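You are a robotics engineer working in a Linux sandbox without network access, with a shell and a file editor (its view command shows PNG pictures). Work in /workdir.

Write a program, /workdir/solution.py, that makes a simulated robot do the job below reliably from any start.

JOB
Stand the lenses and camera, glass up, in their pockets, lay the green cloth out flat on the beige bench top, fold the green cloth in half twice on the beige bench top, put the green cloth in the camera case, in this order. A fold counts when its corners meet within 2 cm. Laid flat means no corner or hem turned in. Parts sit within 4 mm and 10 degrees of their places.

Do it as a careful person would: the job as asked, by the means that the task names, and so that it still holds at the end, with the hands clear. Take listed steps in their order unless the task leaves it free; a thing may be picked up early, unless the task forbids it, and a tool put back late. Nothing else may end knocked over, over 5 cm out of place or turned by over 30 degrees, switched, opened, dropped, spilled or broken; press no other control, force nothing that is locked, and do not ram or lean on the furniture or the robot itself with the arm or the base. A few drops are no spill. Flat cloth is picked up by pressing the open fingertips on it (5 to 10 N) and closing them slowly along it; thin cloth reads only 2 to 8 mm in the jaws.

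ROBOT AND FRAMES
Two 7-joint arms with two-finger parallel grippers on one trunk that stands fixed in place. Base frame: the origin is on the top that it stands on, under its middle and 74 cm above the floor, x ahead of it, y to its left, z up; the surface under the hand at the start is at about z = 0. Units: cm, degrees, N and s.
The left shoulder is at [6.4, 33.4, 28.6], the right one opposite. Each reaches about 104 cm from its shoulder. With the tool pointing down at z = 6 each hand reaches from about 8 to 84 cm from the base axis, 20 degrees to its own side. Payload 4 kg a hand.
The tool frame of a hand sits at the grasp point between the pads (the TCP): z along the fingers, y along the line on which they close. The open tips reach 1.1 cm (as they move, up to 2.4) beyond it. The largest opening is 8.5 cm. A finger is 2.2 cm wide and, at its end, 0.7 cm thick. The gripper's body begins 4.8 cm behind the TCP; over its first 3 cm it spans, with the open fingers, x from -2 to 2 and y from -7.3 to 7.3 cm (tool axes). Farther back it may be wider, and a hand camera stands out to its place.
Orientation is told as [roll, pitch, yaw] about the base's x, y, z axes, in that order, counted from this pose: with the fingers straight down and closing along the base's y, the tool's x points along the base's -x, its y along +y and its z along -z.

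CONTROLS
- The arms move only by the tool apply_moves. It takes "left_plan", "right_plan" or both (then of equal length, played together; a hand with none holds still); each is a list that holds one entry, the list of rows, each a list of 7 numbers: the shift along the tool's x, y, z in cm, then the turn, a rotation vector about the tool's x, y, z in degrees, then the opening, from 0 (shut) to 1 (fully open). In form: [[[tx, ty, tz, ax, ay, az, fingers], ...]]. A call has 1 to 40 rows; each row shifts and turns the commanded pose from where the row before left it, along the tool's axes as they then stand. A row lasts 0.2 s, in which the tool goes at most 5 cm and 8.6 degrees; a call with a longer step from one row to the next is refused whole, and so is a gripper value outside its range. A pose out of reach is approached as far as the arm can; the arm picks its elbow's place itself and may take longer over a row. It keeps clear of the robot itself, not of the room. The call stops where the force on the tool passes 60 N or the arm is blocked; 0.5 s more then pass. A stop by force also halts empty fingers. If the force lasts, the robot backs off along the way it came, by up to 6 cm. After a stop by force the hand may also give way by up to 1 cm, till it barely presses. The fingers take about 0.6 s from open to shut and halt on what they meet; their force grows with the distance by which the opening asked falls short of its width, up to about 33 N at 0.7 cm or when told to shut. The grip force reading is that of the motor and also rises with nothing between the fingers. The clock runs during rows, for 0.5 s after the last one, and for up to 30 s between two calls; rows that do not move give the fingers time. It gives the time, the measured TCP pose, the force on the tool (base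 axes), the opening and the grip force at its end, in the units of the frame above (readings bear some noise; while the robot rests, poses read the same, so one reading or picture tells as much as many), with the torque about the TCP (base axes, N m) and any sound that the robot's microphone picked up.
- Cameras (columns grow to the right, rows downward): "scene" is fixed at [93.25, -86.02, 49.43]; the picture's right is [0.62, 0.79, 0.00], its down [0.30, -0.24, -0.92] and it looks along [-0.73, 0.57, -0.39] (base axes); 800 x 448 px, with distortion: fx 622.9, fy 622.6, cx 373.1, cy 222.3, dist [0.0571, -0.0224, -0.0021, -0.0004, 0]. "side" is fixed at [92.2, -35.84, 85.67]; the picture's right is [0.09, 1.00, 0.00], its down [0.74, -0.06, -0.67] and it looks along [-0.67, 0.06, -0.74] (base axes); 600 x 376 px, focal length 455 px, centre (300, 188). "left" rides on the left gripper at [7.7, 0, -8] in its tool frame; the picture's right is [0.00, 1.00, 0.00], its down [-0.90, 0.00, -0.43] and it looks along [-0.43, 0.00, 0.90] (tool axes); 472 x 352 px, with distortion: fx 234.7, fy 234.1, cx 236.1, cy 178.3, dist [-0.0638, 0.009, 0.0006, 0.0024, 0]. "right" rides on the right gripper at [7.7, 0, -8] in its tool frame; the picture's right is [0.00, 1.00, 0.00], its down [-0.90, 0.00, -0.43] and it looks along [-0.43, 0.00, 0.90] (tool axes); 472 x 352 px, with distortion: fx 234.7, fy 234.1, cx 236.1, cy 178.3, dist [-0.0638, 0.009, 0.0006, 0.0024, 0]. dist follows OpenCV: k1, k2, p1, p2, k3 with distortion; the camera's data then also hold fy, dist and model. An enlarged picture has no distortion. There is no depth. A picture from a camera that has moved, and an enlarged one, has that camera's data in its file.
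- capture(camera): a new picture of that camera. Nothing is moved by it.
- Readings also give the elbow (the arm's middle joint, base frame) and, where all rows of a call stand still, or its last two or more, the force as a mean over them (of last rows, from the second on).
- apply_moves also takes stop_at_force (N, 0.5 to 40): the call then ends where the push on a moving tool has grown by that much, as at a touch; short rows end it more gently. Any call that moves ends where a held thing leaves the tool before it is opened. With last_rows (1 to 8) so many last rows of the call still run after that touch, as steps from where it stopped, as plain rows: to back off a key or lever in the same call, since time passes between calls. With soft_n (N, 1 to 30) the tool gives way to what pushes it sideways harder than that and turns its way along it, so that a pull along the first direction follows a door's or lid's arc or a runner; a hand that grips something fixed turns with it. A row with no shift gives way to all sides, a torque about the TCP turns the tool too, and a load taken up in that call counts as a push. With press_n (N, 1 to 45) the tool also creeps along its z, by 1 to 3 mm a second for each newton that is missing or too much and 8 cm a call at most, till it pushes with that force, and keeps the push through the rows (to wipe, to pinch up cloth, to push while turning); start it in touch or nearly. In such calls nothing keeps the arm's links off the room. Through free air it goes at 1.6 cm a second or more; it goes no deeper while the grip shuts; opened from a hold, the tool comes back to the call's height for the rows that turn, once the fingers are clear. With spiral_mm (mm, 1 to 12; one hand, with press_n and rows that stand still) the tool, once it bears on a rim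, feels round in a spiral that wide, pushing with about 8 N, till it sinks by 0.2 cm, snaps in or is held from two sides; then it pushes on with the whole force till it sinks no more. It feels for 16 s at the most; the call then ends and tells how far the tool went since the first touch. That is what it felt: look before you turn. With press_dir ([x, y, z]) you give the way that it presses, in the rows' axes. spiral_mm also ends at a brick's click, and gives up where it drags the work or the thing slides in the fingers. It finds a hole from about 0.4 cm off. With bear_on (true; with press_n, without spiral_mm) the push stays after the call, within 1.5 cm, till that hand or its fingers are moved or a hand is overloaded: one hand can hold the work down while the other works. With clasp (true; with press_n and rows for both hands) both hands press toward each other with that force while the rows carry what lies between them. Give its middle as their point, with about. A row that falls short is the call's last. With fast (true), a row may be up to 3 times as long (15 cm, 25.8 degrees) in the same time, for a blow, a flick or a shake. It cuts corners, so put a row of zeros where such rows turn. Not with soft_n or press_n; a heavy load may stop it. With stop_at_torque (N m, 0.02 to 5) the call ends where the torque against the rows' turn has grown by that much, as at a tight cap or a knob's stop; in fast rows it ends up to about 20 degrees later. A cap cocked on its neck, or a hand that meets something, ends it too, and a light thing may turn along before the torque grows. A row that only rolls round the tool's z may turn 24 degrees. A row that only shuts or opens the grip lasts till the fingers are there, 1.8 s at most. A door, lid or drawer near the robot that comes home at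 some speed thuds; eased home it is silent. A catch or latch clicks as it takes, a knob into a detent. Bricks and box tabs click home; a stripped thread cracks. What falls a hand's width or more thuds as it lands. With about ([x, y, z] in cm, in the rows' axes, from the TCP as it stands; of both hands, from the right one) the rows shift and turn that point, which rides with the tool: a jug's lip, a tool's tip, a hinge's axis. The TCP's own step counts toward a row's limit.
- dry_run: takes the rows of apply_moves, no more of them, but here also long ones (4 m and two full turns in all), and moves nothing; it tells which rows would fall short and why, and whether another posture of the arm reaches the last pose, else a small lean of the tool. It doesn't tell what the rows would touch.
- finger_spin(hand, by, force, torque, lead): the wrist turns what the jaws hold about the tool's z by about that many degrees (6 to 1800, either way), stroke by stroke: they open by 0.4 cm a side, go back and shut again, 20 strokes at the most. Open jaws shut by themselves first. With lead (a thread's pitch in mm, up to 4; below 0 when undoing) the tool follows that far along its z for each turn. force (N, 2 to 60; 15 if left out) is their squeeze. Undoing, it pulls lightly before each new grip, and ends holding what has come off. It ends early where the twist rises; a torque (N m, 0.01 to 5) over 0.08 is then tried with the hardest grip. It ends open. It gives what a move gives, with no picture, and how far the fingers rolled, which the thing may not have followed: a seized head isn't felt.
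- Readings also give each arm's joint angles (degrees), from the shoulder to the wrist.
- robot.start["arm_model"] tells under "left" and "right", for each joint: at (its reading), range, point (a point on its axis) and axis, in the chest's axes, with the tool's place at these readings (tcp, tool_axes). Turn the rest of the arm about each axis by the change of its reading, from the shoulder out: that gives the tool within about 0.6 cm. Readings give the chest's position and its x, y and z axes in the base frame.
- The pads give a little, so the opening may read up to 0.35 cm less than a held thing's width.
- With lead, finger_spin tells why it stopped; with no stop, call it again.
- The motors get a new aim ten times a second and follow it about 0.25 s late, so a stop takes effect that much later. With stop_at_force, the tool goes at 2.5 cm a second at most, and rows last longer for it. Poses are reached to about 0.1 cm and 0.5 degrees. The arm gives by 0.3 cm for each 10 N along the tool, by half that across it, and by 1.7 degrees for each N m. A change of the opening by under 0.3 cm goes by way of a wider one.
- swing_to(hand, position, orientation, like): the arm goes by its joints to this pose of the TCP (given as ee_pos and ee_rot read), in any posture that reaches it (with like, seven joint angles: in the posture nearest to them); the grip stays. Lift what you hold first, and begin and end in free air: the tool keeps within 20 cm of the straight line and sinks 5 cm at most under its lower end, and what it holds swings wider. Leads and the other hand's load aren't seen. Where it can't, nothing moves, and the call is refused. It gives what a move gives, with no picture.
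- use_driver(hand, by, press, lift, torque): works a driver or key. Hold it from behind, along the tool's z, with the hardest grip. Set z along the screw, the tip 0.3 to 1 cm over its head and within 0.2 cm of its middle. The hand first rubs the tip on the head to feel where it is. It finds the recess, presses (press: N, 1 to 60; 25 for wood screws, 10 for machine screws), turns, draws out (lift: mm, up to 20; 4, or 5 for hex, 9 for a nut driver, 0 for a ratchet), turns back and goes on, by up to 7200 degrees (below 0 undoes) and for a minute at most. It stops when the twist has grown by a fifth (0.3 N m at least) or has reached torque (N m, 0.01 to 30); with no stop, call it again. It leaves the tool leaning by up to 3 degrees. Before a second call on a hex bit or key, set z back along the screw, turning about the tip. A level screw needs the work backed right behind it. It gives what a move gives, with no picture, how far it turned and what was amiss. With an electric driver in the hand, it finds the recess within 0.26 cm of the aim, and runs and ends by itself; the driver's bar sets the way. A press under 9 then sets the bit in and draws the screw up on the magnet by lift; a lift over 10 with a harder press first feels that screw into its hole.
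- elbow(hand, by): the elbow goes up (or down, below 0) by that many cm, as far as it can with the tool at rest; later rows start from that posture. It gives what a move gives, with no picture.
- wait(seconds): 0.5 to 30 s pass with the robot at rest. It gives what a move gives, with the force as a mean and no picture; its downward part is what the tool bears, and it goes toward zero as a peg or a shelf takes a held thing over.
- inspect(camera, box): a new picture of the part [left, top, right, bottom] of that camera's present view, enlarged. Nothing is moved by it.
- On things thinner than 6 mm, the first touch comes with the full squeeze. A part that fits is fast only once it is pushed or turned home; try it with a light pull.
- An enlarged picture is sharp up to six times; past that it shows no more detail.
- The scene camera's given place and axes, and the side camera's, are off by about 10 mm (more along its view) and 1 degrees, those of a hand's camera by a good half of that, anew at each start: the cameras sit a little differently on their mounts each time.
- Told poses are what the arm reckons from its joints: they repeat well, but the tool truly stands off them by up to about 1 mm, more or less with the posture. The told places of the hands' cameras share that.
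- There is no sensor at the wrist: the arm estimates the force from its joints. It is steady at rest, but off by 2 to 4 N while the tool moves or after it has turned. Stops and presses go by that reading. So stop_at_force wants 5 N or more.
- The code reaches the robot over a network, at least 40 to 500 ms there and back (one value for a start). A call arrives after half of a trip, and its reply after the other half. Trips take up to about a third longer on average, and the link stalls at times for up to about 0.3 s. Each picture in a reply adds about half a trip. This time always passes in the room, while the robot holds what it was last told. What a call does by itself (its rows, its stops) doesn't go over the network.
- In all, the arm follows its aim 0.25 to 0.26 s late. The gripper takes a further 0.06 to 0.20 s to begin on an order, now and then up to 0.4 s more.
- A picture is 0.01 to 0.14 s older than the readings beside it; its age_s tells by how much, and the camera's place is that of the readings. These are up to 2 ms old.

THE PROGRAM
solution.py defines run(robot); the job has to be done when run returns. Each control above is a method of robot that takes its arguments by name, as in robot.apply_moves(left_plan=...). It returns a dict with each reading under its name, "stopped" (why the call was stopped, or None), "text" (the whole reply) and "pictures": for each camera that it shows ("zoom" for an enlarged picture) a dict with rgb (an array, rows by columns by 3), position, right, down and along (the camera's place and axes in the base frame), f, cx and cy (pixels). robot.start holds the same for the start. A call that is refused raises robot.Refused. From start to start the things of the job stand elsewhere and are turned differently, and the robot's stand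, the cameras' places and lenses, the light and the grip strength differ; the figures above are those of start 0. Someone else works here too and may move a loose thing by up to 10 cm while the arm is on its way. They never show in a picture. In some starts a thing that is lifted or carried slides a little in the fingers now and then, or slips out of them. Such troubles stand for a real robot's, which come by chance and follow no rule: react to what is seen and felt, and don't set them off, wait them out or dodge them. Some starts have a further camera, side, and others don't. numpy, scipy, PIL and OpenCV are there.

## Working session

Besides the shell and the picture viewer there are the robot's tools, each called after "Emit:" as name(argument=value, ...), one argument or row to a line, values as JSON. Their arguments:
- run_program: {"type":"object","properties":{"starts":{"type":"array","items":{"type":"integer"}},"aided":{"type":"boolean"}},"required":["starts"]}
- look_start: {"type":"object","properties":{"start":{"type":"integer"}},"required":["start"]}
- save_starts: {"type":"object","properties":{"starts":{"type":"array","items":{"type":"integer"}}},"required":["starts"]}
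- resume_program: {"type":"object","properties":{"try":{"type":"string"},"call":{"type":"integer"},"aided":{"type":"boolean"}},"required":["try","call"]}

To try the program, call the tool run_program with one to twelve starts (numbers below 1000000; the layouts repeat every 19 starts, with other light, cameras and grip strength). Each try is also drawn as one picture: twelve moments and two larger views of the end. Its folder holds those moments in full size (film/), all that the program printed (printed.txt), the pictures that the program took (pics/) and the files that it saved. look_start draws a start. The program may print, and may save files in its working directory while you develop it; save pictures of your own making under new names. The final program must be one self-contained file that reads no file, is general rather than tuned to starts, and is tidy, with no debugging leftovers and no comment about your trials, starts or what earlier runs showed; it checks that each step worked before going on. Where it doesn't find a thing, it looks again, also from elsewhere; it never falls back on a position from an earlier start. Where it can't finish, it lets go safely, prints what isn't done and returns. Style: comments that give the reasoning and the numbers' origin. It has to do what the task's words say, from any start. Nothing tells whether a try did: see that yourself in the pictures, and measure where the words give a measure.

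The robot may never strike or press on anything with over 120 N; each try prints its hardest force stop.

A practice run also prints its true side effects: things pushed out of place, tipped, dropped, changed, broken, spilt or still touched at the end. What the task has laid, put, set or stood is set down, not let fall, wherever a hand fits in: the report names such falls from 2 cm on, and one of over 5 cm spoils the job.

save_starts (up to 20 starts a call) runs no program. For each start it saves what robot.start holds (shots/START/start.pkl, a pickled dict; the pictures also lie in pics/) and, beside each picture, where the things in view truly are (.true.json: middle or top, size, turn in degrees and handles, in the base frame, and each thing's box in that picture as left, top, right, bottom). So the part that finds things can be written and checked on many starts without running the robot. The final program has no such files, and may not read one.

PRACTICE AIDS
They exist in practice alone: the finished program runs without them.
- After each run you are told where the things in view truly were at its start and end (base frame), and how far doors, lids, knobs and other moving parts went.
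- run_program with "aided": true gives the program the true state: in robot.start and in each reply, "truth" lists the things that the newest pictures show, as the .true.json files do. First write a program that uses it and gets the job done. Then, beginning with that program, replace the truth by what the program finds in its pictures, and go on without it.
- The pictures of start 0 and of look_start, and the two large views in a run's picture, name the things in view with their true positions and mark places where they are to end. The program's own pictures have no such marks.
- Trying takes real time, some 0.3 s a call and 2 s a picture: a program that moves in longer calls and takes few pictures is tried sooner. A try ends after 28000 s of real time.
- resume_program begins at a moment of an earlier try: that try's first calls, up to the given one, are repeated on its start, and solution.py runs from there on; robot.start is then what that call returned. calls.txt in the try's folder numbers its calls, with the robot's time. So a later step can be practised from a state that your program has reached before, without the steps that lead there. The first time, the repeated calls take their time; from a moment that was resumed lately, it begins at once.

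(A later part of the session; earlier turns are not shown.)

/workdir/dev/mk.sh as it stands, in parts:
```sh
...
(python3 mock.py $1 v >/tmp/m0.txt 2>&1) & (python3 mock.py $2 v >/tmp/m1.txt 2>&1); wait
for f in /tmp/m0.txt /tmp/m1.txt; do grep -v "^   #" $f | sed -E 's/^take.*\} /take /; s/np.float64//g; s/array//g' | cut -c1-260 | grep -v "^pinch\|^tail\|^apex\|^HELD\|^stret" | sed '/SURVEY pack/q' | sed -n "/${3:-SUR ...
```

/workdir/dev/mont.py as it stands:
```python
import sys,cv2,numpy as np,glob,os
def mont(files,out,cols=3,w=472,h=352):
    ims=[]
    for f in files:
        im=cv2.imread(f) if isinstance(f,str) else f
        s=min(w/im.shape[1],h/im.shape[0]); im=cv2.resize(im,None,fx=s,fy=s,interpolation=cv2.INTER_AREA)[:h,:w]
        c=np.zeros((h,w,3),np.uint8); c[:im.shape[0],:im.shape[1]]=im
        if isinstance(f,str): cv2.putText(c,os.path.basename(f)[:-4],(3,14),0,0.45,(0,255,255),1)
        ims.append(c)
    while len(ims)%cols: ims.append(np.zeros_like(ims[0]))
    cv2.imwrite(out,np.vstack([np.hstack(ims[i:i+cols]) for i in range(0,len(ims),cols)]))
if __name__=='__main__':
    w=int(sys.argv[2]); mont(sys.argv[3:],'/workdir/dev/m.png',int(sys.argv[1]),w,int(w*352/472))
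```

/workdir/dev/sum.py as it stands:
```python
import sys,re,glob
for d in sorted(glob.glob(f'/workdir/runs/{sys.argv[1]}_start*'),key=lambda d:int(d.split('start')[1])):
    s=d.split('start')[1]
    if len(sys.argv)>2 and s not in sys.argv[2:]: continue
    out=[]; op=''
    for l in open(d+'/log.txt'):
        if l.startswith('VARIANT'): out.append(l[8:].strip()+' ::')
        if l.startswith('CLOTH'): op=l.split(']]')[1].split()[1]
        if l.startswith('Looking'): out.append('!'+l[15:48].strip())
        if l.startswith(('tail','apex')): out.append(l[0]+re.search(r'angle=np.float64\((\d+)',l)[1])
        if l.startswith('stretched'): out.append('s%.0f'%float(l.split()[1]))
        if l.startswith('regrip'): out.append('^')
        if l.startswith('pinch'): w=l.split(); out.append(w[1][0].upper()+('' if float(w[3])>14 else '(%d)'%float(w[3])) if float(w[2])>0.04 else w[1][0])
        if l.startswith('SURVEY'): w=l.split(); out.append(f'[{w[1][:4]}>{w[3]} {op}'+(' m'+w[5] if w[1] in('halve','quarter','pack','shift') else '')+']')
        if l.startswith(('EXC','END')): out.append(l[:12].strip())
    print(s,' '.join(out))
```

Emit:
run_program(
  starts=[100,101,102,103,104,105,106,107,108,109,110,111],
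  aided=true,
)

```text
start 100: the program ran to its end; ended at 458 s after 217 calls; force stops 0; side effects: none; picture: runs/021_start100/film.png
truly, at the start (base frame, cm): silver lens middle [45.8, 10.8, 2.8], turned 53.0 degrees; black lens middle [27.7, 6.5, 3.6], turned -69.0 degrees; gold lens middle [54.3, 6.0, 2.1], turned 79.0 degrees; blue camera middle [29.8, 21.2, 2.0], turned 48.0 degrees; green cloth middle [21.8, -78.6, 2.0], its own corners [[21.3, -86.5, 0.1], [12.6, -82.6, 1.3], [27.6, -73.3, 0.3], [23.6, -85.8, 0.1]], 19% lying open; beige bench top top [16.5, -19.5, 0.0], turned 90.0 degrees; camera case top [39.9, -9.0, 1.3], turned 90.0 degrees; camera kit board middle [36.5, -4.5, 0.5], turned 90.0 degrees; camera case middle [36.5, -9.0, 2.2], turned 90.0 degrees
truly, at the end (base frame, cm): silver lens middle [45.8, 10.8, 2.8], turned 53.0 degrees; black lens middle [27.7, 6.5, 3.6], turned -69.0 degrees; gold lens middle [54.3, 6.0, 2.1], turned 79.0 degrees; blue camera middle [29.8, 21.2, 2.0], turned 48.0 degrees; green cloth middle [39.6, -8.7, 1.6], its own corners [[31.3, -0.5, 2.7], [31.3, -0.5, 2.1], [31.2, -0.3, 1.8], [32.4, 0.1, 1.8]], 25% lying open; beige bench top top [16.5, -19.5, 0.0], turned 90.0 degrees; camera case top [39.9, -9.0, 1.3], turned 90.0 degrees; camera case middle [36.5, -9.0, 2.2], turned 90.0 degrees; camera kit board middle [36.5, -4.5, 0.5], turned 90.0 degrees

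start 101: the program ran to its end; ended at 407 s after 160 calls; force stops 0; side effects: none; picture: runs/021_start101/film.png
truly, at the start (base frame, cm): silver lens middle [44.6, 14.4, 1.9], turned 19.0 degrees; black lens middle [51.6, 14.8, 1.4], turned -175.0 degrees; gold lens middle [33.3, 14.7, 1.1], turned -179.0 degrees; blue camera middle [55.5, 5.9, 2.0], turned 180.0 degrees; green cloth middle [28.1, -74.6, 1.9], its own corners [[26.9, -81.3, 0.1], [18.8, -74.3, 0.1], [39.7, -71.5, 0.1], [30.5, -81.5, 0.2]], 22% lying open; beige bench top top [16.5, -19.5, 0.0], turned 90.0 degrees; camera case top [39.9, -9.0, 1.3], turned 90.0 degrees; camera kit board middle [36.5, -4.5, 0.5], turned 90.0 degrees; camera case middle [36.5, -9.0, 2.2], turned 90.0 degrees
truly, at the end (base frame, cm): silver lens middle [44.6, 14.4, 1.9], turned 19.0 degrees; black lens middle [51.6, 14.8, 1.4], turned -175.0 degrees; gold lens middle [33.3, 14.7, 1.1], turned -179.0 degrees; blue camera middle [55.5, 5.9, 2.0], turned 180.0 degrees; green cloth middle [29.3, -35.1, 1.3], its own corners [[27.8, -42.2, 1.4], [29.9, -41.7, 0.1], [32.3, -43.7, 0.1], [26.9, -42.6, 1.0]], 19% lying open; beige bench top top [16.5, -19.5, 0.0], turned 90.0 degrees; camera case top [39.9, -9.0, 1.3], turned 90.0 degrees; camera kit board middle [36.5, -4.5, 0.5], turned 90.0 degrees; camera case middle [36.5, -9.0, 2.2], turned 90.0 degrees

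start 102: the program ran to its end; ended at 319 s after 124 calls; force stops 0; side effects: none; picture: runs/021_start102/film.png
truly, at the start (base frame, cm): silver lens middle [48.7, 40.1, 2.8], turned -154.0 degrees; black lens middle [21.4, 36.6, 3.6], turned -179.0 degrees; gold lens middle [40.2, 41.5, 3.0], turned -92.0 degrees; blue camera middle [35.6, 39.5, 2.9], turned -159.0 degrees; green cloth middle [28.6, -42.7, 1.8], its own corners [[27.4, -50.4, 0.1], [19.2, -44.1, 0.3], [39.7, -37.8, 0.1], [30.5, -50.1, 0.2]], 26% lying open; beige bench top top [16.5, 10.5, 0.0], turned 90.0 degrees; camera case top [39.9, 21.0, 1.3], turned 90.0 degrees; camera kit board middle [36.5, 25.5, 0.5], turned 90.0 degrees; camera case middle [36.5, 21.0, 2.2], turned 90.0 degrees
truly, at the end (base frame, cm): silver lens middle [48.7, 40.1, 2.8], turned -154.0 degrees; black lens middle [21.4, 36.6, 3.6], turned -179.0 degrees; gold lens middle [40.2, 41.5, 3.0], turned -92.0 degrees; blue camera middle [35.6, 39.5, 2.9], turned -159.0 degrees; green cloth middle [27.5, -26.5, 1.3], its own corners [[27.3, -32.7, 3.0], [30.5, -31.9, 0.1], [25.8, -37.2, 0.1], [27.2, -33.0, 2.0]], 22% lying open; beige bench top top [16.5, 10.5, 0.0], turned 90.0 degrees; camera case top [39.9, 21.0, 1.3], turned 90.0 degrees; camera case middle [36.5, 21.0, 2.2], turned 90.0 degrees; camera kit board middle [36.5, 25.5, 0.5], turned 90.0 degrees

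start 103: the program ran to its end; ended at 343 s after 154 calls; force stops 0; side effects: none; picture: runs/021_start103/film.png
truly, at the start (base frame, cm): silver lens middle [35.2, 43.5, 2.4], turned -64.0 degrees; black lens middle [25.1, 37.3, 3.6], turned 90.0 degrees; gold lens middle [32.8, 35.4, 3.0], turned 102.0 degrees; blue camera middle [42.6, 45.4, 1.5], turned -87.0 degrees; green cloth middle [22.5, -44.7, 1.7], its own corners [[17.1, -51.1, 0.1], [12.2, -42.0, 0.1], [34.3, -44.4, 0.1], [21.1, -51.2, 2.8]], 24% lying open; beige bench top top [16.5, 10.5, 0.0], turned 90.0 degrees; camera case top [39.9, 21.0, 1.3], turned 90.0 degrees; camera kit board middle [36.5, 25.5, 0.5], turned 90.0 degrees; camera case middle [36.5, 21.0, 2.2], turned 90.0 degrees
truly, at the end (base frame, cm): silver lens middle [35.2, 43.5, 2.4], turned -64.0 degrees; black lens middle [25.1, 37.3, 3.6], turned 90.0 degrees; gold lens middle [32.8, 35.4, 3.0], turned 102.0 degrees; blue camera middle [42.6, 45.4, 1.5], turned -87.0 degrees; green cloth middle [26.8, -27.8, 0.9], its own corners [[29.9, -35.2, 1.3], [26.2, -34.7, 0.2], [34.1, -33.6, 0.1], [30.1, -35.5, 1.2]], 16% lying open; beige bench top top [16.5, 10.5, 0.0], turned 90.0 degrees; camera case top [39.9, 21.0, 1.3], turned 90.0 degrees; camera case middle [36.5, 21.0, 2.2], turned 90.0 degrees; camera kit board middle [36.5, 25.5, 0.5], turned 90.0 degrees

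start 104: the program ran to its end; ended at 368 s after 181 calls; force stops 0; side effects: none; picture: runs/021_start104/film.png
truly, at the start (base frame, cm): silver lens middle [40.0, 47.9, 1.9], turned 0.0 degrees; black lens middle [35.3, 44.7, 1.4], turned 0.0 degrees; gold lens middle [36.4, 54.1, 2.1], turned 20.0 degrees; blue camera middle [55.5, 36.3, 2.4], turned -109.0 degrees; green cloth middle [24.8, -38.3, 1.6], its own corners [[21.4, -46.1, 0.1], [14.0, -38.5, 1.0], [39.0, -30.8, 0.1], [25.1, -45.9, 0.3]], 28% lying open; beige bench top top [16.5, 10.5, 0.0], turned 90.0 degrees; camera case top [39.9, 21.0, 1.3], turned 90.0 degrees; camera kit board middle [36.5, 25.5, 0.5], turned 90.0 degrees; camera case middle [36.5, 21.0, 2.2], turned 90.0 degrees
truly, at the end (base frame, cm): silver lens middle [40.0, 47.9, 1.9], turned 0.0 degrees; black lens middle [35.3, 44.7, 1.4], turned 0.0 degrees; gold lens middle [36.4, 54.1, 2.1], turned 20.0 degrees; blue camera middle [55.5, 36.3, 2.4], turned -109.0 degrees; green cloth middle [39.2, 21.5, 1.6], its own corners [[30.5, 28.8, 2.0], [31.1, 29.9, 1.6], [30.7, 30.0, 1.4], [31.0, 29.2, 2.1]], 26% lying open; beige bench top top [16.5, 10.5, 0.0], turned 90.0 degrees; camera case top [39.9, 21.0, 1.3], turned 90.0 degrees; camera case middle [36.5, 21.0, 2.2], turned 90.0 degrees; camera kit board middle [36.5, 25.5, 0.5], turned 90.0 degrees

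start 105: the program ran to its end; ended at 375 s after 173 calls; force stops 0; side effects: none; picture: runs/021_start105/film.png
truly, at the start (base frame, cm): silver lens middle [47.6, 13.6, 2.4], turned -94.0 degrees; black lens middle [38.4, 7.1, 3.6], turned 174.0 degrees; gold lens middle [52.4, 10.8, 3.0], turned -122.0 degrees; blue camera middle [33.6, 14.6, 2.4], turned -169.0 degrees; green cloth middle [24.9, -75.2, 1.8], its own corners [[23.6, -84.9, 0.1], [15.5, -78.7, 0.1], [34.7, -73.0, 0.1], [26.4, -82.2, 0.2]], 24% lying open; beige bench top top [16.5, -19.5, 0.0], turned 90.0 degrees; camera case top [39.9, -9.0, 1.3], turned 90.0 degrees; camera kit board middle [36.5, -4.5, 0.5], turned 90.0 degrees; camera case middle [36.5, -9.0, 2.2], turned 90.0 degrees
truly, at the end (base frame, cm): silver lens middle [47.6, 13.6, 2.4], turned -94.0 degrees; black lens middle [38.4, 7.1, 3.6], turned 174.0 degrees; gold lens middle [52.4, 10.8, 3.0], turned -122.0 degrees; blue camera middle [33.6, 14.6, 2.4], turned -169.0 degrees; green cloth middle [40.1, -8.8, 1.6], its own corners [[31.2, -0.6, 2.1], [32.1, -0.6, 1.7], [31.9, -0.5, 1.4], [31.5, -0.4, 2.1]], 26% lying open; beige bench top top [16.5, -19.5, 0.0], turned 90.0 degrees; camera case top [39.9, -9.0, 1.3], turned 90.0 degrees; camera case middle [36.5, -9.0, 2.2], turned 90.0 degrees; camera kit board middle [36.5, -4.5, 0.5], turned 90.0 degrees

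start 106: the program ran to its end; ended at 322 s after 122 calls; force stops 0; side effects: none; picture: runs/021_start106/film.png
truly, at the start (base frame, cm): silver lens middle [39.0, 8.5, 2.8], turned 85.0 degrees; black lens middle [25.1, 7.3, 3.6], turned 90.0 degrees; gold lens middle [48.8, 11.4, 3.0], turned -37.0 degrees; blue camera middle [28.1, 22.4, 2.0], turned -46.0 degrees; green cloth middle [27.0, -72.6, 2.0], its own corners [[26.6, -82.0, 0.1], [17.3, -76.5, 0.1], [34.3, -68.1, 0.1], [28.8, -77.9, 1.4]], 24% lying open; beige bench top top [16.5, -19.5, 0.0], turned 90.0 degrees; camera case top [39.9, -9.0, 1.3], turned 90.0 degrees; camera kit board middle [36.5, -4.5, 0.5], turned 90.0 degrees; camera case middle [36.5, -9.0, 2.2], turned 90.0 degrees
truly, at the end (base frame, cm): silver lens middle [39.0, 8.5, 2.8], turned 85.0 degrees; black lens middle [25.1, 7.3, 3.6], turned 90.0 degrees; gold lens middle [48.8, 11.4, 3.0], turned -37.0 degrees; blue camera middle [28.1, 22.4, 2.0], turned -46.0 degrees; green cloth middle [28.1, -34.4, 1.2], its own corners [[25.7, -41.8, 1.1], [31.0, -39.6, 0.1], [28.2, -44.9, 0.1], [24.2, -40.8, 2.3]], 19% lying open; beige bench top top [16.5, -19.5, 0.0], turned 90.0 degrees; camera case top [39.9, -9.0, 1.3], turned 90.0 degrees; camera kit board middle [36.5, -4.5, 0.5], turned 90.0 degrees; camera case middle [36.5, -9.0, 2.2], turned 90.0 degrees

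start 107: the program ran to its end; ended at 251 s after 116 calls; force stops 0; side effects: none; picture: runs/021_start107/film.png
truly, at the start (base frame, cm): silver lens middle [54.5, 43.1, 1.9], turned 120.0 degrees; black lens middle [25.1, 37.3, 3.6], turned 90.0 degrees; gold lens middle [35.1, 43.8, 2.1], turned -87.0 degrees; blue camera middle [42.2, 43.6, 2.5], turned -40.0 degrees; green cloth middle [28.9, -43.8, 1.8], its own corners [[25.2, -51.5, 0.1], [18.7, -43.2, 0.5], [36.4, -43.7, 1.6], [31.1, -51.4, 0.1]], 22% lying open; beige bench top top [16.5, 10.5, 0.0], turned 90.0 degrees; camera case top [39.9, 21.0, 1.3], turned 90.0 degrees; camera kit board middle [36.5, 25.5, 0.5], turned 90.0 degrees; camera case middle [36.5, 21.0, 2.2], turned 90.0 degrees
truly, at the end (base frame, cm): silver lens middle [54.5, 43.1, 1.9], turned 120.0 degrees; black lens middle [25.1, 37.3, 3.6], turned 90.0 degrees; gold lens middle [35.1, 43.8, 2.1], turned -87.0 degrees; blue camera middle [42.2, 43.6, 2.5], turned -40.0 degrees; green cloth middle [29.4, -37.6, 1.2], its own corners [[27.2, -36.6, 4.0], [21.7, -35.5, 0.1], [43.9, -34.3, 0.1], [21.2, -43.6, 0.1]], 22% lying open; beige bench top top [16.5, 10.5, 0.0], turned 90.0 degrees; camera case top [39.9, 21.0, 1.3], turned 90.0 degrees; camera case middle [36.5, 21.0, 2.2], turned 90.0 degrees; camera kit board middle [36.5, 25.5, 0.5], turned 90.0 degrees

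start 108: the program ran to its end; ended at 371 s after 152 calls; force stops 0; side effects: none; picture: runs/021_start108/film.png
truly, at the start (base frame, cm): silver lens middle [43.8, 13.5, 2.4], turned 6.0 degrees; black lens middle [47.2, 5.7, 3.6], turned 176.0 degrees; gold lens middle [51.5, 10.7, 3.0], turned 46.0 degrees; blue camera middle [29.3, 22.9, 2.0], turned -13.0 degrees; green cloth middle [28.2, -78.8, 2.0], its own corners [[24.3, -89.9, 0.1], [18.5, -78.2, 0.2], [39.1, -76.5, 1.3], [33.1, -85.4, 0.3]], 20% lying open; beige bench top top [16.5, -19.5, 0.0], turned 90.0 degrees; camera case top [39.9, -9.0, 1.3], turned 90.0 degrees; camera kit board middle [36.5, -4.5, 0.5], turned 90.0 degrees; camera case middle [36.5, -9.0, 2.2], turned 90.0 degrees
truly, at the end (base frame, cm): silver lens middle [43.8, 13.5, 2.4], turned 6.0 degrees; black lens middle [47.2, 5.7, 3.6], turned 176.0 degrees; gold lens middle [51.5, 10.7, 3.0], turned 46.0 degrees; blue camera middle [29.3, 22.9, 2.0], turned -13.0 degrees; green cloth middle [25.5, -49.7, 0.6], its own corners [[20.7, -25.0, 0.5], [43.6, -49.8, 0.8], [31.5, -65.6, 1.2], [30.8, -54.6, 0.1]], 53% lying open; beige bench top top [16.5, -19.5, 0.0], turned 90.0 degrees; camera case top [39.9, -9.0, 1.3], turned 90.0 degrees; camera kit board middle [36.5, -4.5, 0.5], turned 90.0 degrees; camera case middle [36.5, -9.0, 2.2], turned 90.0 degrees

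start 109: the program ran to its end; ended at 358 s after 152 calls; force stops 0; side effects: none; picture: runs/021_start109/film.png
truly, at the start (base frame, cm): silver lens middle [37.6, 44.4, 1.9], turned 56.0 degrees; black lens middle [35.5, 51.7, 2.7], turned -39.0 degrees; gold lens middle [55.9, 33.6, 2.1], turned -158.0 degrees; blue camera middle [29.3, 36.7, 2.9], turned -99.0 degrees; green cloth middle [22.5, -39.7, 1.8], its own corners [[22.8, -47.0, 0.1], [13.5, -44.0, 0.1], [30.1, -31.0, 0.1], [26.9, -45.6, 0.2]], 24% lying open; beige bench top top [16.5, 10.5, 0.0], turned 90.0 degrees; camera case top [39.9, 21.0, 1.3], turned 90.0 degrees; camera kit board middle [36.5, 25.5, 0.5], turned 90.0 degrees; camera case middle [36.5, 21.0, 2.2], turned 90.0 degrees
truly, at the end (base frame, cm): silver lens middle [37.6, 44.4, 1.9], turned 56.0 degrees; black lens middle [35.5, 51.7, 2.7], turned -39.0 degrees; gold lens middle [55.9, 33.6, 2.1], turned -158.0 degrees; blue camera middle [29.3, 36.7, 2.9], turned -99.0 degrees; green cloth middle [42.5, -34.0, 0.2], its own corners [[60.7, -28.0, -0.8], [35.1, -51.6, 0.1], [35.1, -52.0, 0.1], [60.8, -27.8, -0.7]], 49% lying open; beige bench top top [16.5, 10.5, 0.0], turned 90.0 degrees; camera case top [39.9, 21.0, 1.3], turned 90.0 degrees; camera case middle [36.5, 21.0, 2.2], turned 90.0 degrees; camera kit board middle [36.5, 25.5, 0.5], turned 90.0 degrees

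start 110: the program ran to its end; ended at 248 s after 109 calls; force stops 0; side effects: none; picture: runs/021_start110/film.png
truly, at the start (base frame, cm): silver lens middle [40.5, 16.1, 1.8], turned -5.0 degrees; black lens middle [48.2, 15.6, 1.4], turned 178.0 degrees; gold lens middle [31.3, 18.9, 2.1], turned -9.0 degrees; blue camera middle [47.0, 6.6, 2.9], turned -83.0 degrees; green cloth middle [24.3, -77.2, 1.7], its own corners [[18.1, -83.1, 0.1], [13.9, -72.8, 0.4], [39.1, -76.5, 0.3], [22.7, -84.1, 0.9]], 24% lying open; beige bench top top [16.5, -19.5, 0.0], turned 90.0 degrees; camera case top [39.9, -9.0, 1.3], turned 90.0 degrees; camera kit board middle [36.5, -4.5, 0.5], turned 90.0 degrees; camera case middle [36.5, -9.0, 2.2], turned 90.0 degrees
truly, at the end (base frame, cm): silver lens middle [40.5, 16.1, 1.8], turned -5.0 degrees; black lens middle [48.2, 15.6, 1.4], turned 178.0 degrees; gold lens middle [31.3, 18.9, 2.1], turned -9.0 degrees; blue camera middle [47.0, 6.6, 2.9], turned -83.0 degrees; green cloth middle [25.8, -43.9, 0.8], its own corners [[21.4, -66.9, 2.2], [16.4, -39.5, 0.5], [18.9, -22.8, 1.7], [21.5, -38.5, 0.1]], 32% lying open; beige bench top top [16.5, -19.5, 0.0], turned 90.0 degrees; camera case top [39.9, -9.0, 1.3], turned 90.0 degrees; camera kit board middle [36.5, -4.5, 0.5], turned 90.0 degrees; camera case middle [36.5, -9.0, 2.2], turned 90.0 degrees

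start 111: the program ran to its end; ended at 275 s after 106 calls; force stops 0; side effects: none; picture: runs/021_start111/film.png
truly, at the start (base frame, cm): silver lens middle [52.8, 6.8, 2.8], turned -36.0 degrees; black lens middle [55.6, 14.6, 2.7], turned 106.0 degrees; gold lens middle [39.6, 18.0, 2.1], turned 3.0 degrees; blue camera middle [46.3, 11.4, 2.9], turned 93.0 degrees; green cloth middle [18.4, -73.6, 1.9], its own corners [[19.6, -81.5, 0.1], [9.5, -78.8, 0.7], [25.3, -67.5, 0.1], [24.6, -78.9, 0.1]], 23% lying open; beige bench top top [16.5, -19.5, 0.0], turned 90.0 degrees; camera case top [39.9, -9.0, 1.3], turned 90.0 degrees; camera kit board middle [36.5, -4.5, 0.5], turned 90.0 degrees; camera case middle [36.5, -9.0, 2.2], turned 90.0 degrees
truly, at the end (base frame, cm): silver lens middle [52.8, 6.8, 2.8], turned -36.0 degrees; black lens middle [55.6, 14.6, 2.7], turned 106.0 degrees; gold lens middle [39.6, 18.0, 2.1], turned 3.0 degrees; blue camera middle [46.3, 11.4, 2.9], turned 93.0 degrees; green cloth middle [25.3, -47.2, 0.7], its own corners [[21.3, -25.4, 0.5], [36.5, -54.6, 0.9], [34.7, -62.0, 0.2], [24.5, -32.7, 0.1]], 32% lying open; beige bench top top [16.5, -19.5, 0.0], turned 90.0 degrees; camera case top [39.9, -9.0, 1.3], turned 90.0 degrees; camera kit board middle [36.5, -4.5, 0.5], turned 90.0 degrees; camera case middle [36.5, -9.0, 2.2], turned 90.0 degrees
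```

```bash
cd /workdir/dev; python3 sum.py 021
```

```text
100 [heap>0 0.19] R t97 t97 L L s40 a101 R s32 [shak>0 0.97] ^ ^ l R ^ L [lay_>1 0.98] L R [halv>2 0.51 m1.3] clamp 4.3 :: ^ R L ^ L L L [quar>3 0.25 m2.1] R [pack>4 0.25 m1.5]
101 [heap>0 0.22] ^ R t61 t65 L s40 a111 R s32 [shak>0 0.95] L R L [lay_>1 0.99] L R [halv>2 0.51 m1.6] clamp 3.7 :: R L ^ L !inspect was refused: -3 is not a [quar>0 0.19 m5.6]
102 [heap>0 0.26] R t59 L s40 a109 R s33 [shak>1 0.99] L R [halv>2 0.51 m0.6] pinch 3.7 :: ^ L R ^ ^ L R ^ L R !inspect was refused: -5 is not a [quar>0 0.22 m7.1]
103 [heap>0 0.24] R t77 t80 L s40 a108 R s32 [shak>0 0.97] L r R [lay_>1 0.97] L R [halv>2 0.51 m2.0] clamp 3.7 :: R L ^ L !inspect was refused: -61 is not a [quar>0 0.16 m8.0]
104 [heap>0 0.28] R t98 t98 l l L s40 a112 R s33 [shak>1 0.98] L R [halv>2 0.51 m1.0] clamp 4.3 :: R ^ L [quar>3 0.26 m2.2] R [pack>4 0.26 m1.4]
105 [heap>0 0.24] R t87 t89 ^ L s40 a105 R s31 [shak>1 0.98] L R [halv>2 0.51 m0.7] clamp 3.7 :: R L [quar>3 0.25 m1.3] R [pack>4 0.26 m1.0]
106 [heap>0 0.24] R t66 t69 L s40 a96 R s33 [shak>1 1.0] L R [halv>2 0.51 m0.9] pinch 3.7 :: ^ L R L R L R !inspect was refused: -1 is not a [quar>0 0.19 m7.2]
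107 [heap>0 0.22] R t92 l l l L !the fingers get no firm hold of t [shak>0 0.24] R t101 t98 t96 l l l l !the fingers get no firm hold of t [shak>0 0.22]
108 [heap>0 0.2] R t76 t75 L s40 a110 R s33 [shak>0 1.0] L r R [lay_>0 0.98] ^ ^ l R L [lay_>0 0.99] R t100 L s40 a132 !the lowest point wasn't the next [shak>0 0.53]
109 [heap>0 0.24] R t55 t58 t62 ^ ^ L s40 a105 R R s30 [shak>1 0.98] L R [halv>2 0.51 m0.5] clamp 3.7 :: R ^ l ^ ^ l ^ L ^ ^ ^ L !the fingers get no firm hold of t [quar>0 0.49 m35.3]
110 [heap>0 0.24] R t94 t94 l ^ l l l !the fingers get no firm hold of t [shak>0 0.29] R t62 t62 L s40 a119 !the lowest point wasn't the next [shak>0 0.32]
111 [heap>0 0.23] R t94 L s40 a109 R !stopped in row 22 (left hand): th [shak>0 0.36] R t109 L s40 a135 !the lowest point wasn't the next [shak>0 0.32]
```

```bash
cd /workdir; cd dev; for s in 100 104 105; do sed -n '/SURVEY halve/,$p' ../runs/021_start$s/log.txt | grep -v '^   \(#\|view\|zoom\)' | sed -E 's/^take.*\} /take /; s/np.float64//g; s/array//g' | uniq | cut -c1-170; echo; done; python3 - <<'E'
from dv import *
ims=[]
for s in (100,104,105):
    for f in sorted(glob.glob(f'/workdir/runs/021_start{s}/z*.png'))[:7]:
        if 'z02' not in f: ims.append(cv2.imread(f))
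mont(ims,'/workdir/dev/m.png',6,330,231)
E
```

```text
SURVEY halve -> 2 miss 1.3 area 639 gaps [0.4  0.22 0.62 0.41] sides [35.67 18.29 36.07 17.88] wav 0.50 [[44.0, -22.6], [15.9, -44.6], [27.1, -59.0], [55.3, -36.5]]
VARIANT clamp 4.3
take 1.395011349384904 [(([ 0., -0.,  0.]), 173.8483892745577)]
shift_in [-0.1 -0.1 -0. ] 1.5999999 231.92000000000002
PUSHED [[49.9, -23.4, 0.0], [22.5, -46.4, 0.0], [40.0, -55.5, 0.0], [62.0, -36.6, 0.0]] 57.400000000000176
CLOTH [[61.0, -36.6, -1.7], [60.1, -37.0, -2.3], [34.2, -59.7, 0.1], [35.2, -59.0, 0.1]] 1.2 0.51 
CLAMP [ 57.4  -36.61   0.  ]
CLOTH [[61.0, -36.6, -1.7], [60.1, -37.0, -2.3], [34.2, -59.7, 0.1], [35.2, -59.0, 0.1]] 1.2 0.51 
CLOTH [[60.1, -36.6, -2.2], [59.4, -37.0, -2.8], [34.2, -59.7, 0.1], [35.2, -59.0, 0.1]] 1.2 0.51 
CLOTH [[60.0, -36.6, 0.7], [59.4, -36.9, -0.1], [34.2, -59.7, 0.1], [35.2, -59.0, 0.1]] 2.0 0.51 
CLOTH [[59.6, -36.6, 4.2], [59.3, -36.8, 2.9], [34.2, -59.7, 0.1], [35.2, -59.0, 0.1]] 4.2 0.5 
CLOTH [[59.5, -36.7, 4.3], [59.4, -36.8, 2.9], [34.2, -59.7, 0.1], [35.2, -59.0, 0.1]] 4.3 0.5 
regrip 0.24 13.4
CLOTH [[60.1, -36.6, 4.4], [59.3, -36.2, 3.1], [34.6, -59.5, 0.1], [35.6, -58.8, 0.1]] 4.4 0.5 
pinch right 0.24 27.7 [ 58.19 -36.6    1.27]
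take 13.889145871239686 [(([-13.61,  -8.83,   0.  ]), 132.77021828990124)]
shift_in [ 1.  0. -0.] 1.8 205.34
pinch left 0.15 28.0 [ 50.9  -27.43   0.78]
regrip 0.53 3.3
pinch left 0.15 27.8 [ 50.3  -27.92   1.02]
pinch left 0.2 25.6 [ 49.83 -28.36   0.85]
pinch left 0.24 28.6 [ 49.12 -28.78   1.02]
CLOTH [[60.0, -36.6, 4.4], [59.3, -36.2, 3.1], [34.7, -59.2, 0.1], [35.7, -58.5, 0.1]] 4.4 0.46 
HELD pick [[49.12, -28.78, 1.02], [58.15, -36.61, 1.25]] 3.483203951786835
CLOTH [[62.0, -40.4, 40.3], [62.2, -39.4, 39.3], [64.5, -42.1, 4.5], [63.2, -40.6, 5.5]] 40.3 0.07 
CLOTH [[25.0, -40.4, 7.2], [24.9, -39.4, 6.2], [55.8, -38.2, 0.7], [54.4, -38.6, 0.8]] 7.2 0.44 
CLOTH [[47.4, -40.0, 11.2], [47.1, -39.3, 10.0], [56.1, -38.0, 0.7], [54.6, -38.5, 0.9]] 11.2 0.28 
corner left [ 53.46 -21.29   0.  ] [ 53.76 -21.15   0.  ] [ 55.9  -24.52   0.  ]
corner right [ 56.26 -37.67   0.  ] [ 56.03 -37.62   0.  ] [ 55.9  -40.67   0.  ]
BELOW {'left': ([ 53.76, -21.15,   0.  ]), 'right': ([ 56.03, -37.62,   0.  ])}
CLOTH [[47.4, -40.0, 11.2], [47.1, -39.3, 10.0], [56.1, -38.0, 0.7], [54.6, -38.5, 0.9]] 11.2 0.28 
HELD placed [[50.91, -23.82, 1.79], [53.26, -35.53, 1.43]]
CLOTH [[54.7, -36.6, 4.5], [54.4, -36.0, 3.3], [56.8, -37.6, 0.8], [55.4, -38.1, 0.9]] 4.5 0.25 
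CLOTH [[56.7, -36.9, 1.9], [56.4, -36.9, 1.1], [56.8, -37.6, 0.7], [55.4, -38.1, 0.8]] 2.4 0.25 
SURVEY quarter -> 3 miss 2.1 area 325 gaps [0.15 0.21 0.89 0.56] sides [18.3  18.7  17.79 18.09] wav 0.66 [[35.9, -24.0], [39.7, -41.9], [58.0, -38.1], [53.7, -20.8]]
case [36.56 -9.1  -0.25] 1.0
take 1.3525733702416167 [(([ 0., -0.,  0.]), 147.39364227925782)]
shift_in [-0.3  0.  -0. ] 1.11 242.84
PUSHED [[48.4, -23.6, 0.0], [35.6, -35.9, 0.0], [48.0, -48.9, 0.0], [61.2, -36.2, 0.0]] 57.400000000000176
CLOTH [[60.2, -35.7, 1.5], [59.9, -35.8, 0.7], [60.5, -36.2, -0.1], [59.6, -37.4, 0.4]] 2.4 0.26 
CLAMP [ 57.4  -36.24   0.  ]
CLOTH [[60.2, -35.7, 1.5], [59.9, -35.8, 0.7], [60.5, -36.2, -0.1], [59.6, -37.4, 0.4]] 2.4 0.26 
CLOTH [[60.0, -35.7, 1.9], [59.8, -35.8, 1.1], [60.2, -36.1, 1.1], [59.5, -37.3, 0.8]] 2.4 0.26 
CLOTH [[58.5, -35.9, 3.8], [58.9, -35.8, 2.9], [59.2, -36.2, 3.1], [58.6, -37.4, 2.5]] 3.8 0.26 
CLOTH [[59.4, -35.7, 3.5], [59.2, -36.0, 3.1], [59.3, -36.2, 3.2], [59.0, -37.4, 2.6]] 3.5 0.25 
CLOTH [[59.4, -35.7, 3.5], [59.2, -36.0, 3.1], [59.3, -36.2, 3.2], [59.0, -37.4, 2.5]] 3.5 0.25 
pinch right 0.33 24.5 [ 58.09 -36.24   1.19]
CLOTH [[53.9, -35.6, 29.6], [53.9, -35.8, 29.2], [54.0, -36.1, 29.3], [54.0, -37.3, 28.7]] 29.6 0.07 
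CLOTH [[54.4, -24.2, 26.5], [54.4, -24.2, 26.1], [54.5, -23.9, 26.2], [55.2, -23.2, 25.6]] 26.5 0.07 
HELD packed [33.54 -2.5   2.68]
CLOTH [[32.6, -2.1, 5.2], [32.7, -2.2, 4.7], [32.9, -1.9, 4.8], [33.7, -1.3, 4.2]] 5.2 0.25 
CLOTH [[32.6, -2.1, 5.2], [32.7, -2.2, 4.7], [32.8, -1.9, 4.8], [33.7, -1.3, 4.2]] 5.2 0.25 
CLOTH [[31.3, -0.5, 2.7], [31.3, -0.5, 2.1], [31.2, -0.3, 1.8], [32.4, 0.1, 1.8]] 3.6 0.25 
SURVEY pack -> 4 miss 1.5 area 333 gaps [0.59 0.37 0.13 0.28] sides [17.94 18.16 18.28 18.7 ] wav 0.36 [[30.5, 0.4], [30.8, -17.6], [48.9, -18.3], [49.2, -0.0]]

SURVEY halve -> 2 miss 1.0 area 639 gaps [0.26 0.25 0.1  0.32] sides [35.4  18.   36.22 17.97] wav 0.77 [[43.5, -15.1], [15.2, -36.4], [25.8, -50.9], [54.7, -29.1]]
VARIANT clamp 4.3
take 1.4147990652690436 [(([ 0., -0.,  0.]), 172.81473100206426)]
shift_in [ 0.  0. -0.] 0.77 232.25
PUSHED [[49.5, -15.9, 0.0], [21.2, -40.3, 0.0], [38.1, -49.9, 0.0], [62.1, -28.6, 0.0]] 57.400000000000176
CLOTH [[60.8, -28.2, -2.1], [35.4, -51.4, 0.7], [35.1, -52.3, 0.8], [60.9, -28.8, -1.3]] 1.2 0.51 
CLAMP [ 57.4  -28.65   0.  ]
CLOTH [[60.8, -28.2, -2.1], [35.4, -51.4, 0.7], [35.1, -52.3, 0.8], [60.9, -28.8, -1.3]] 1.2 0.51 
CLOTH [[59.9, -28.2, -2.6], [35.4, -51.4, 0.7], [35.1, -52.3, 0.8], [60.7, -28.8, -1.6]] 1.2 0.51 
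CLOTH [[59.7, -28.3, 0.4], [35.4, -51.4, 0.7], [35.1, -52.3, 0.8], [60.5, -28.9, 2.7]] 2.7 0.51 
CLOTH [[59.9, -28.1, 3.4], [35.4, -51.4, 0.7], [35.1, -52.3, 0.8], [59.9, -28.7, 3.5]] 3.5 0.5 
CLOTH [[59.4, -28.1, 3.3], [35.5, -51.4, 0.7], [35.2, -52.3, 0.8], [59.6, -28.7, 3.6]] 3.6 0.5 
CLOTH [[59.4, -28.0, 3.3], [35.5, -51.4, 0.7], [35.2, -52.3, 0.8], [59.6, -28.7, 3.7]] 3.7 0.5 
pinch right 0.21 41.9 [ 58.15 -28.58   1.14]
take 13.886191604663379 [(([-13.24,  -9.39,   0.  ]), 135.14928177607996)]
shift_in [ 0.1  0.  -0. ] 0.84 194.22
regrip 0.73 4.3
pinch left 0.23 41.8 [ 49.86 -19.91   0.98]
CLOTH [[59.4, -28.0, 3.3], [35.7, -50.8, 0.7], [35.3, -51.7, 0.9], [59.6, -28.7, 3.6]] 3.6 0.48 
HELD pick [[49.86, -19.91, 0.98], [58.13, -28.53, 1.13]] 3.646781035936074
CLOTH [[62.3, -31.5, 39.6], [63.0, -32.0, 5.1], [61.4, -33.1, 4.7], [62.3, -32.2, 39.6]] 39.6 0.06 
CLOTH [[25.5, -31.8, 6.3], [54.9, -31.7, 0.9], [56.0, -32.3, 0.1], [25.4, -32.5, 6.3]] 6.3 0.45 
CLOTH [[47.3, -31.6, 10.2], [55.0, -31.7, 0.9], [56.0, -32.3, 0.1], [47.0, -32.0, 10.5]] 10.5 0.28 
corner left [ 55.09 -14.63   0.  ] [ 55.39 -14.52   0.  ] [ 55.9 -17.1   0. ]
corner right [ 55.76 -32.36   0.  ] [ 55.74 -32.37   0.  ] [ 55.9  -33.02   0.  ]
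BELOW {'left': ([ 55.39, -14.52,   0.  ]), 'right': ([ 55.74, -32.37,   0.  ])}
CLOTH [[47.3, -31.6, 10.2], [55.0, -31.7, 0.9], [56.0, -32.3, 0.1], [47.0, -32.0, 10.5]] 10.5 0.28 
HELD placed [[52.2, -17.26, 1.96], [53.11, -29.33, 1.53]]
CLOTH [[54.4, -29.9, 3.7], [55.1, -31.7, 0.9], [56.1, -32.3, 0.1], [54.1, -30.3, 4.0]] 4.0 0.26 
CLOTH [[56.0, -30.6, 1.4], [55.0, -31.7, 0.9], [56.0, -32.4, 0.1], [55.7, -31.0, 1.6]] 2.6 0.26 
SURVEY quarter -> 3 miss 2.2 area 326 gaps [0.17 0.17 0.3  0.69] sides [18.17 18.01 18.35 17.89] wav 0.45 [[38.0, -14.7], [38.3, -32.9], [56.3, -32.3], [55.9, -14.0]]
case [36.42 21.05 -0.  ] 1.0
take 1.330597857831756 [(([ 0., -0.,  0.]), 136.05323154566992)]
shift_in [-0.1  0.  -0. ] 1.04 246.24
PUSHED [[49.1, -11.7, 0.0], [36.5, -24.5, 0.0], [49.0, -37.5, 0.0], [61.7, -25.1, 0.0]] 57.400000000000176
CLOTH [[60.7, -23.8, -0.2], [60.4, -25.4, -0.7], [61.0, -25.0, -2.0], [60.8, -24.3, 0.2]] 2.5 0.26 
CLAMP [ 57.4  -25.08   0.  ]
CLOTH [[60.7, -23.8, -0.2], [60.4, -25.4, -0.7], [61.0, -25.0, -2.0], [60.8, -24.3, 0.2]] 2.5 0.26 
CLOTH [[60.6, -23.8, -0.4], [60.4, -25.3, -0.9], [59.7, -24.9, -2.8], [60.8, -24.3, 0.1]] 2.5 0.26 
CLOTH [[59.9, -23.7, 2.8], [60.2, -25.1, 2.0], [59.5, -25.0, 0.3], [59.9, -24.2, 3.0]] 3.0 0.26 
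CLOTH [[59.1, -23.7, 3.5], [59.6, -25.2, 3.2], [59.7, -25.0, 3.2], [59.2, -24.2, 3.8]] 3.8 0.26 
CLOTH [[59.4, -23.5, 3.5], [59.6, -25.0, 3.7], [59.5, -24.8, 3.4], [59.5, -24.0, 3.8]] 3.8 0.25 
pinch right 0.31 32.6 [ 58.12 -25.     1.22]
CLOTH [[54.1, -23.5, 29.2], [54.1, -25.0, 29.5], [54.2, -24.8, 29.2], [54.0, -24.0, 29.4]] 29.5 0.09 
CLOTH [[54.0, 5.0, 26.1], [54.8, 5.9, 26.4], [54.6, 5.8, 26.1], [54.5, 5.4, 26.3]] 26.4 0.09 
HELD packed [33.73 27.17  2.76]
CLOTH [[32.2, 26.7, 5.3], [32.9, 27.6, 5.6], [32.9, 27.5, 5.3], [32.7, 27.2, 5.6]] 5.6 0.25 
CLOTH [[30.5, 28.8, 2.0], [31.1, 29.9, 1.6], [30.7, 30.0, 1.4], [31.0, 29.2, 2.1]] 2.8 0.26 
SURVEY pack -> 4 miss 1.4 area 328 gaps [0.37 0.97 0.09 0.25] sides [18.64 17.98 18.18 17.74] wav 0.64 [[30.4, 30.2], [30.4, 11.5], [48.4, 12.3], [48.1, 30.5]]

SURVEY halve -> 2 miss 0.7 area 632 gaps [0.37 0.45 0.08 0.26] sides [35.53 18.06 35.93 17.74] wav 0.76 [[43.7, -22.5], [15.7, -44.4], [26.8, -58.5], [55.0, -36.2]]
VARIANT clamp 3.7
take 1.4119128923579456 [(([ 0., -0.,  0.]), 173.94304663841308)]
shift_in [ 0.  0. -0.] 0.87 231.20000000000002
PUSHED [[49.2, -23.7, 0.0], [17.7, -50.3, 0.0], [31.9, -62.3, 0.0], [61.4, -36.5, 0.0]] 57.400000000000176
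CLOTH [[60.8, -36.4, -0.9], [34.2, -59.5, 0.1], [34.1, -59.9, 0.6], [60.9, -36.7, -0.6]] 0.7 0.51 
CLAMP [ 57.4  -36.48   0.  ]
CLOTH [[60.8, -36.4, -0.9], [34.2, -59.5, 0.1], [34.1, -59.9, 0.6], [60.9, -36.7, -0.6]] 0.7 0.51 
CLOTH [[60.7, -36.4, -0.9], [34.2, -59.5, 0.1], [34.1, -59.9, 0.6], [60.9, -36.7, -0.6]] 0.7 0.51 
CLOTH [[60.5, -36.4, 1.4], [34.2, -59.5, 0.1], [34.1, -59.9, 0.6], [60.6, -36.6, 1.6]] 1.6 0.51 
CLOTH [[59.6, -36.4, 3.2], [34.2, -59.5, 0.1], [34.1, -59.9, 0.6], [59.6, -36.7, 3.3]] 3.3 0.51 
CLOTH [[59.5, -36.4, 3.2], [34.7, -59.5, 0.1], [34.6, -59.9, 0.6], [59.6, -36.7, 3.6]] 3.6 0.51 
CLOTH [[59.5, -36.4, 3.2], [34.7, -59.5, 0.1], [34.6, -59.9, 0.6], [59.6, -36.7, 3.5]] 3.5 0.51 
pinch right 0.19 28.8 [ 58.2  -36.46   1.17]
take 10.699833697561093 [(([-10.55,  -6.34,   0.  ]), 133.90529944595784)]
shift_in [ 0.6  0.1 -0. ] 1.92 199.64000000000001
pinch left 0.24 29.2 [ 49.88 -27.7    0.74]
CLOTH [[59.4, -36.3, 3.2], [34.7, -59.2, 0.1], [34.6, -59.6, 0.5], [59.5, -36.6, 3.5]] 3.5 0.48 
HELD pick [[49.88, -27.7, 0.74], [58.16, -36.42, 1.13]] 2.868556583297058
CLOTH [[62.2, -39.5, 39.4], [62.9, -39.3, 4.4], [61.8, -39.3, 4.1], [62.1, -39.9, 39.4]] 39.4 0.06 
CLOTH [[24.9, -39.8, 6.1], [55.7, -38.2, 1.0], [56.3, -38.8, 0.1], [24.9, -40.2, 6.2]] 6.2 0.45 
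CLOTH [[47.0, -39.7, 10.1], [55.9, -38.1, 1.0], [56.5, -38.6, 0.1], [47.0, -39.9, 10.3]] 10.3 0.28 
corner left [ 54.52 -21.23   0.  ] [ 54.84 -21.1    0.  ] [ 55.9  -24.87   0.  ]
corner right [ 56.32 -38.57   0.  ] [ 57.37 -38.42   0.  ] [ 55.9  -40.85   0.  ]
BELOW {'left': ([ 54.84, -21.1 ,   0.  ]), 'right': ([ 57.37, -38.42,   0.  ])}
CLOTH [[47.0, -39.7, 10.1], [55.9, -38.1, 1.0], [56.5, -38.6, 0.1], [46.9, -39.9, 10.3]] 10.3 0.27 
HELD placed [[52.0, -24.18, 1.95], [54.88, -36.0, 1.39]]
CLOTH [[55.9, -36.7, 3.5], [56.2, -37.9, 1.0], [56.7, -38.5, 0.1], [55.8, -36.9, 3.7]] 3.7 0.25 
CLOTH [[57.7, -38.3, 0.8], [56.6, -38.7, 0.5], [56.8, -38.9, 0.1], [57.5, -38.6, 0.8]] 1.9 0.25 
SURVEY quarter -> 3 miss 1.3 area 319 gaps [0.21 0.17 0.12 0.07] sides [18.45 18.31 17.87 16.74] wav 0.39 [[37.7, -23.0], [39.9, -41.3], [58.1, -38.8], [54.3, -21.3]]
case [36.49 -9.02 -0.05] 1.0
take 1.3194388703505397 [(([ 0., -0.,  0.]), 142.2700014758674)]
shift_in [-0.1  0.  -0. ] 0.78 244.14000000000001
PUSHED [[48.7, -24.0, 0.0], [36.4, -35.8, 0.0], [48.8, -48.9, 0.0], [62.0, -36.1, 0.0]] 57.400000000000176
CLOTH [[61.3, -35.7, -0.1], [60.6, -36.7, -0.3], [60.7, -36.8, -1.1], [61.4, -36.1, 0.0]] 1.9 0.26 
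CLAMP [ 57.4  -36.11   0.  ]
CLOTH [[61.3, -35.7, -0.1], [60.6, -36.7, -0.3], [60.7, -36.8, -1.1], [61.4, -36.1, 0.0]] 1.9 0.26 
CLOTH [[61.3, -35.7, -0.1], [60.6, -36.7, -0.3], [60.7, -36.8, -1.1], [61.3, -36.1, -0.1]] 1.9 0.26 
CLOTH [[61.0, -35.7, 1.7], [60.4, -36.7, 1.3], [60.6, -36.8, 1.3], [61.0, -36.1, 1.8]] 1.9 0.26 
CLOTH [[59.8, -35.8, 3.8], [59.5, -36.8, 3.1], [59.7, -36.8, 3.2], [59.9, -36.1, 4.0]] 4.0 0.25 
CLOTH [[59.8, -35.8, 3.8], [59.5, -36.8, 3.1], [59.7, -36.8, 3.2], [59.9, -36.1, 3.9]] 3.9 0.25 
CLOTH [[59.8, -35.7, 4.0], [59.4, -36.8, 3.3], [59.4, -36.7, 3.2], [59.8, -36.1, 4.2]] 4.2 0.25 
pinch right 0.32 28.7 [ 58.17 -36.04   1.26]
CLOTH [[54.0, -35.7, 29.3], [54.1, -36.8, 28.5], [54.1, -36.7, 28.5], [53.9, -36.1, 29.4]] 29.4 0.08 
CLOTH [[55.0, -24.4, 26.3], [55.6, -23.8, 25.5], [55.4, -23.8, 25.5], [55.4, -24.1, 26.4]] 26.4 0.08 
HELD packed [33.93 -3.13  2.72]
CLOTH [[32.9, -2.5, 5.7], [33.7, -2.1, 4.9], [33.6, -2.1, 4.9], [33.3, -2.1, 5.8]] 5.8 0.25 
CLOTH [[31.2, -0.6, 2.1], [32.1, -0.6, 1.7], [31.9, -0.5, 1.4], [31.5, -0.4, 2.1]] 3.1 0.26 
SURVEY pack -> 4 miss 1.0 area 332 gaps [0.31 0.13 0.18 0.13] sides [18.2  17.66 18.2  18.49] wav 0.33 [[31.0, -0.0], [31.9, -18.2], [49.6, -18.1], [49.5, 0.1]]
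```

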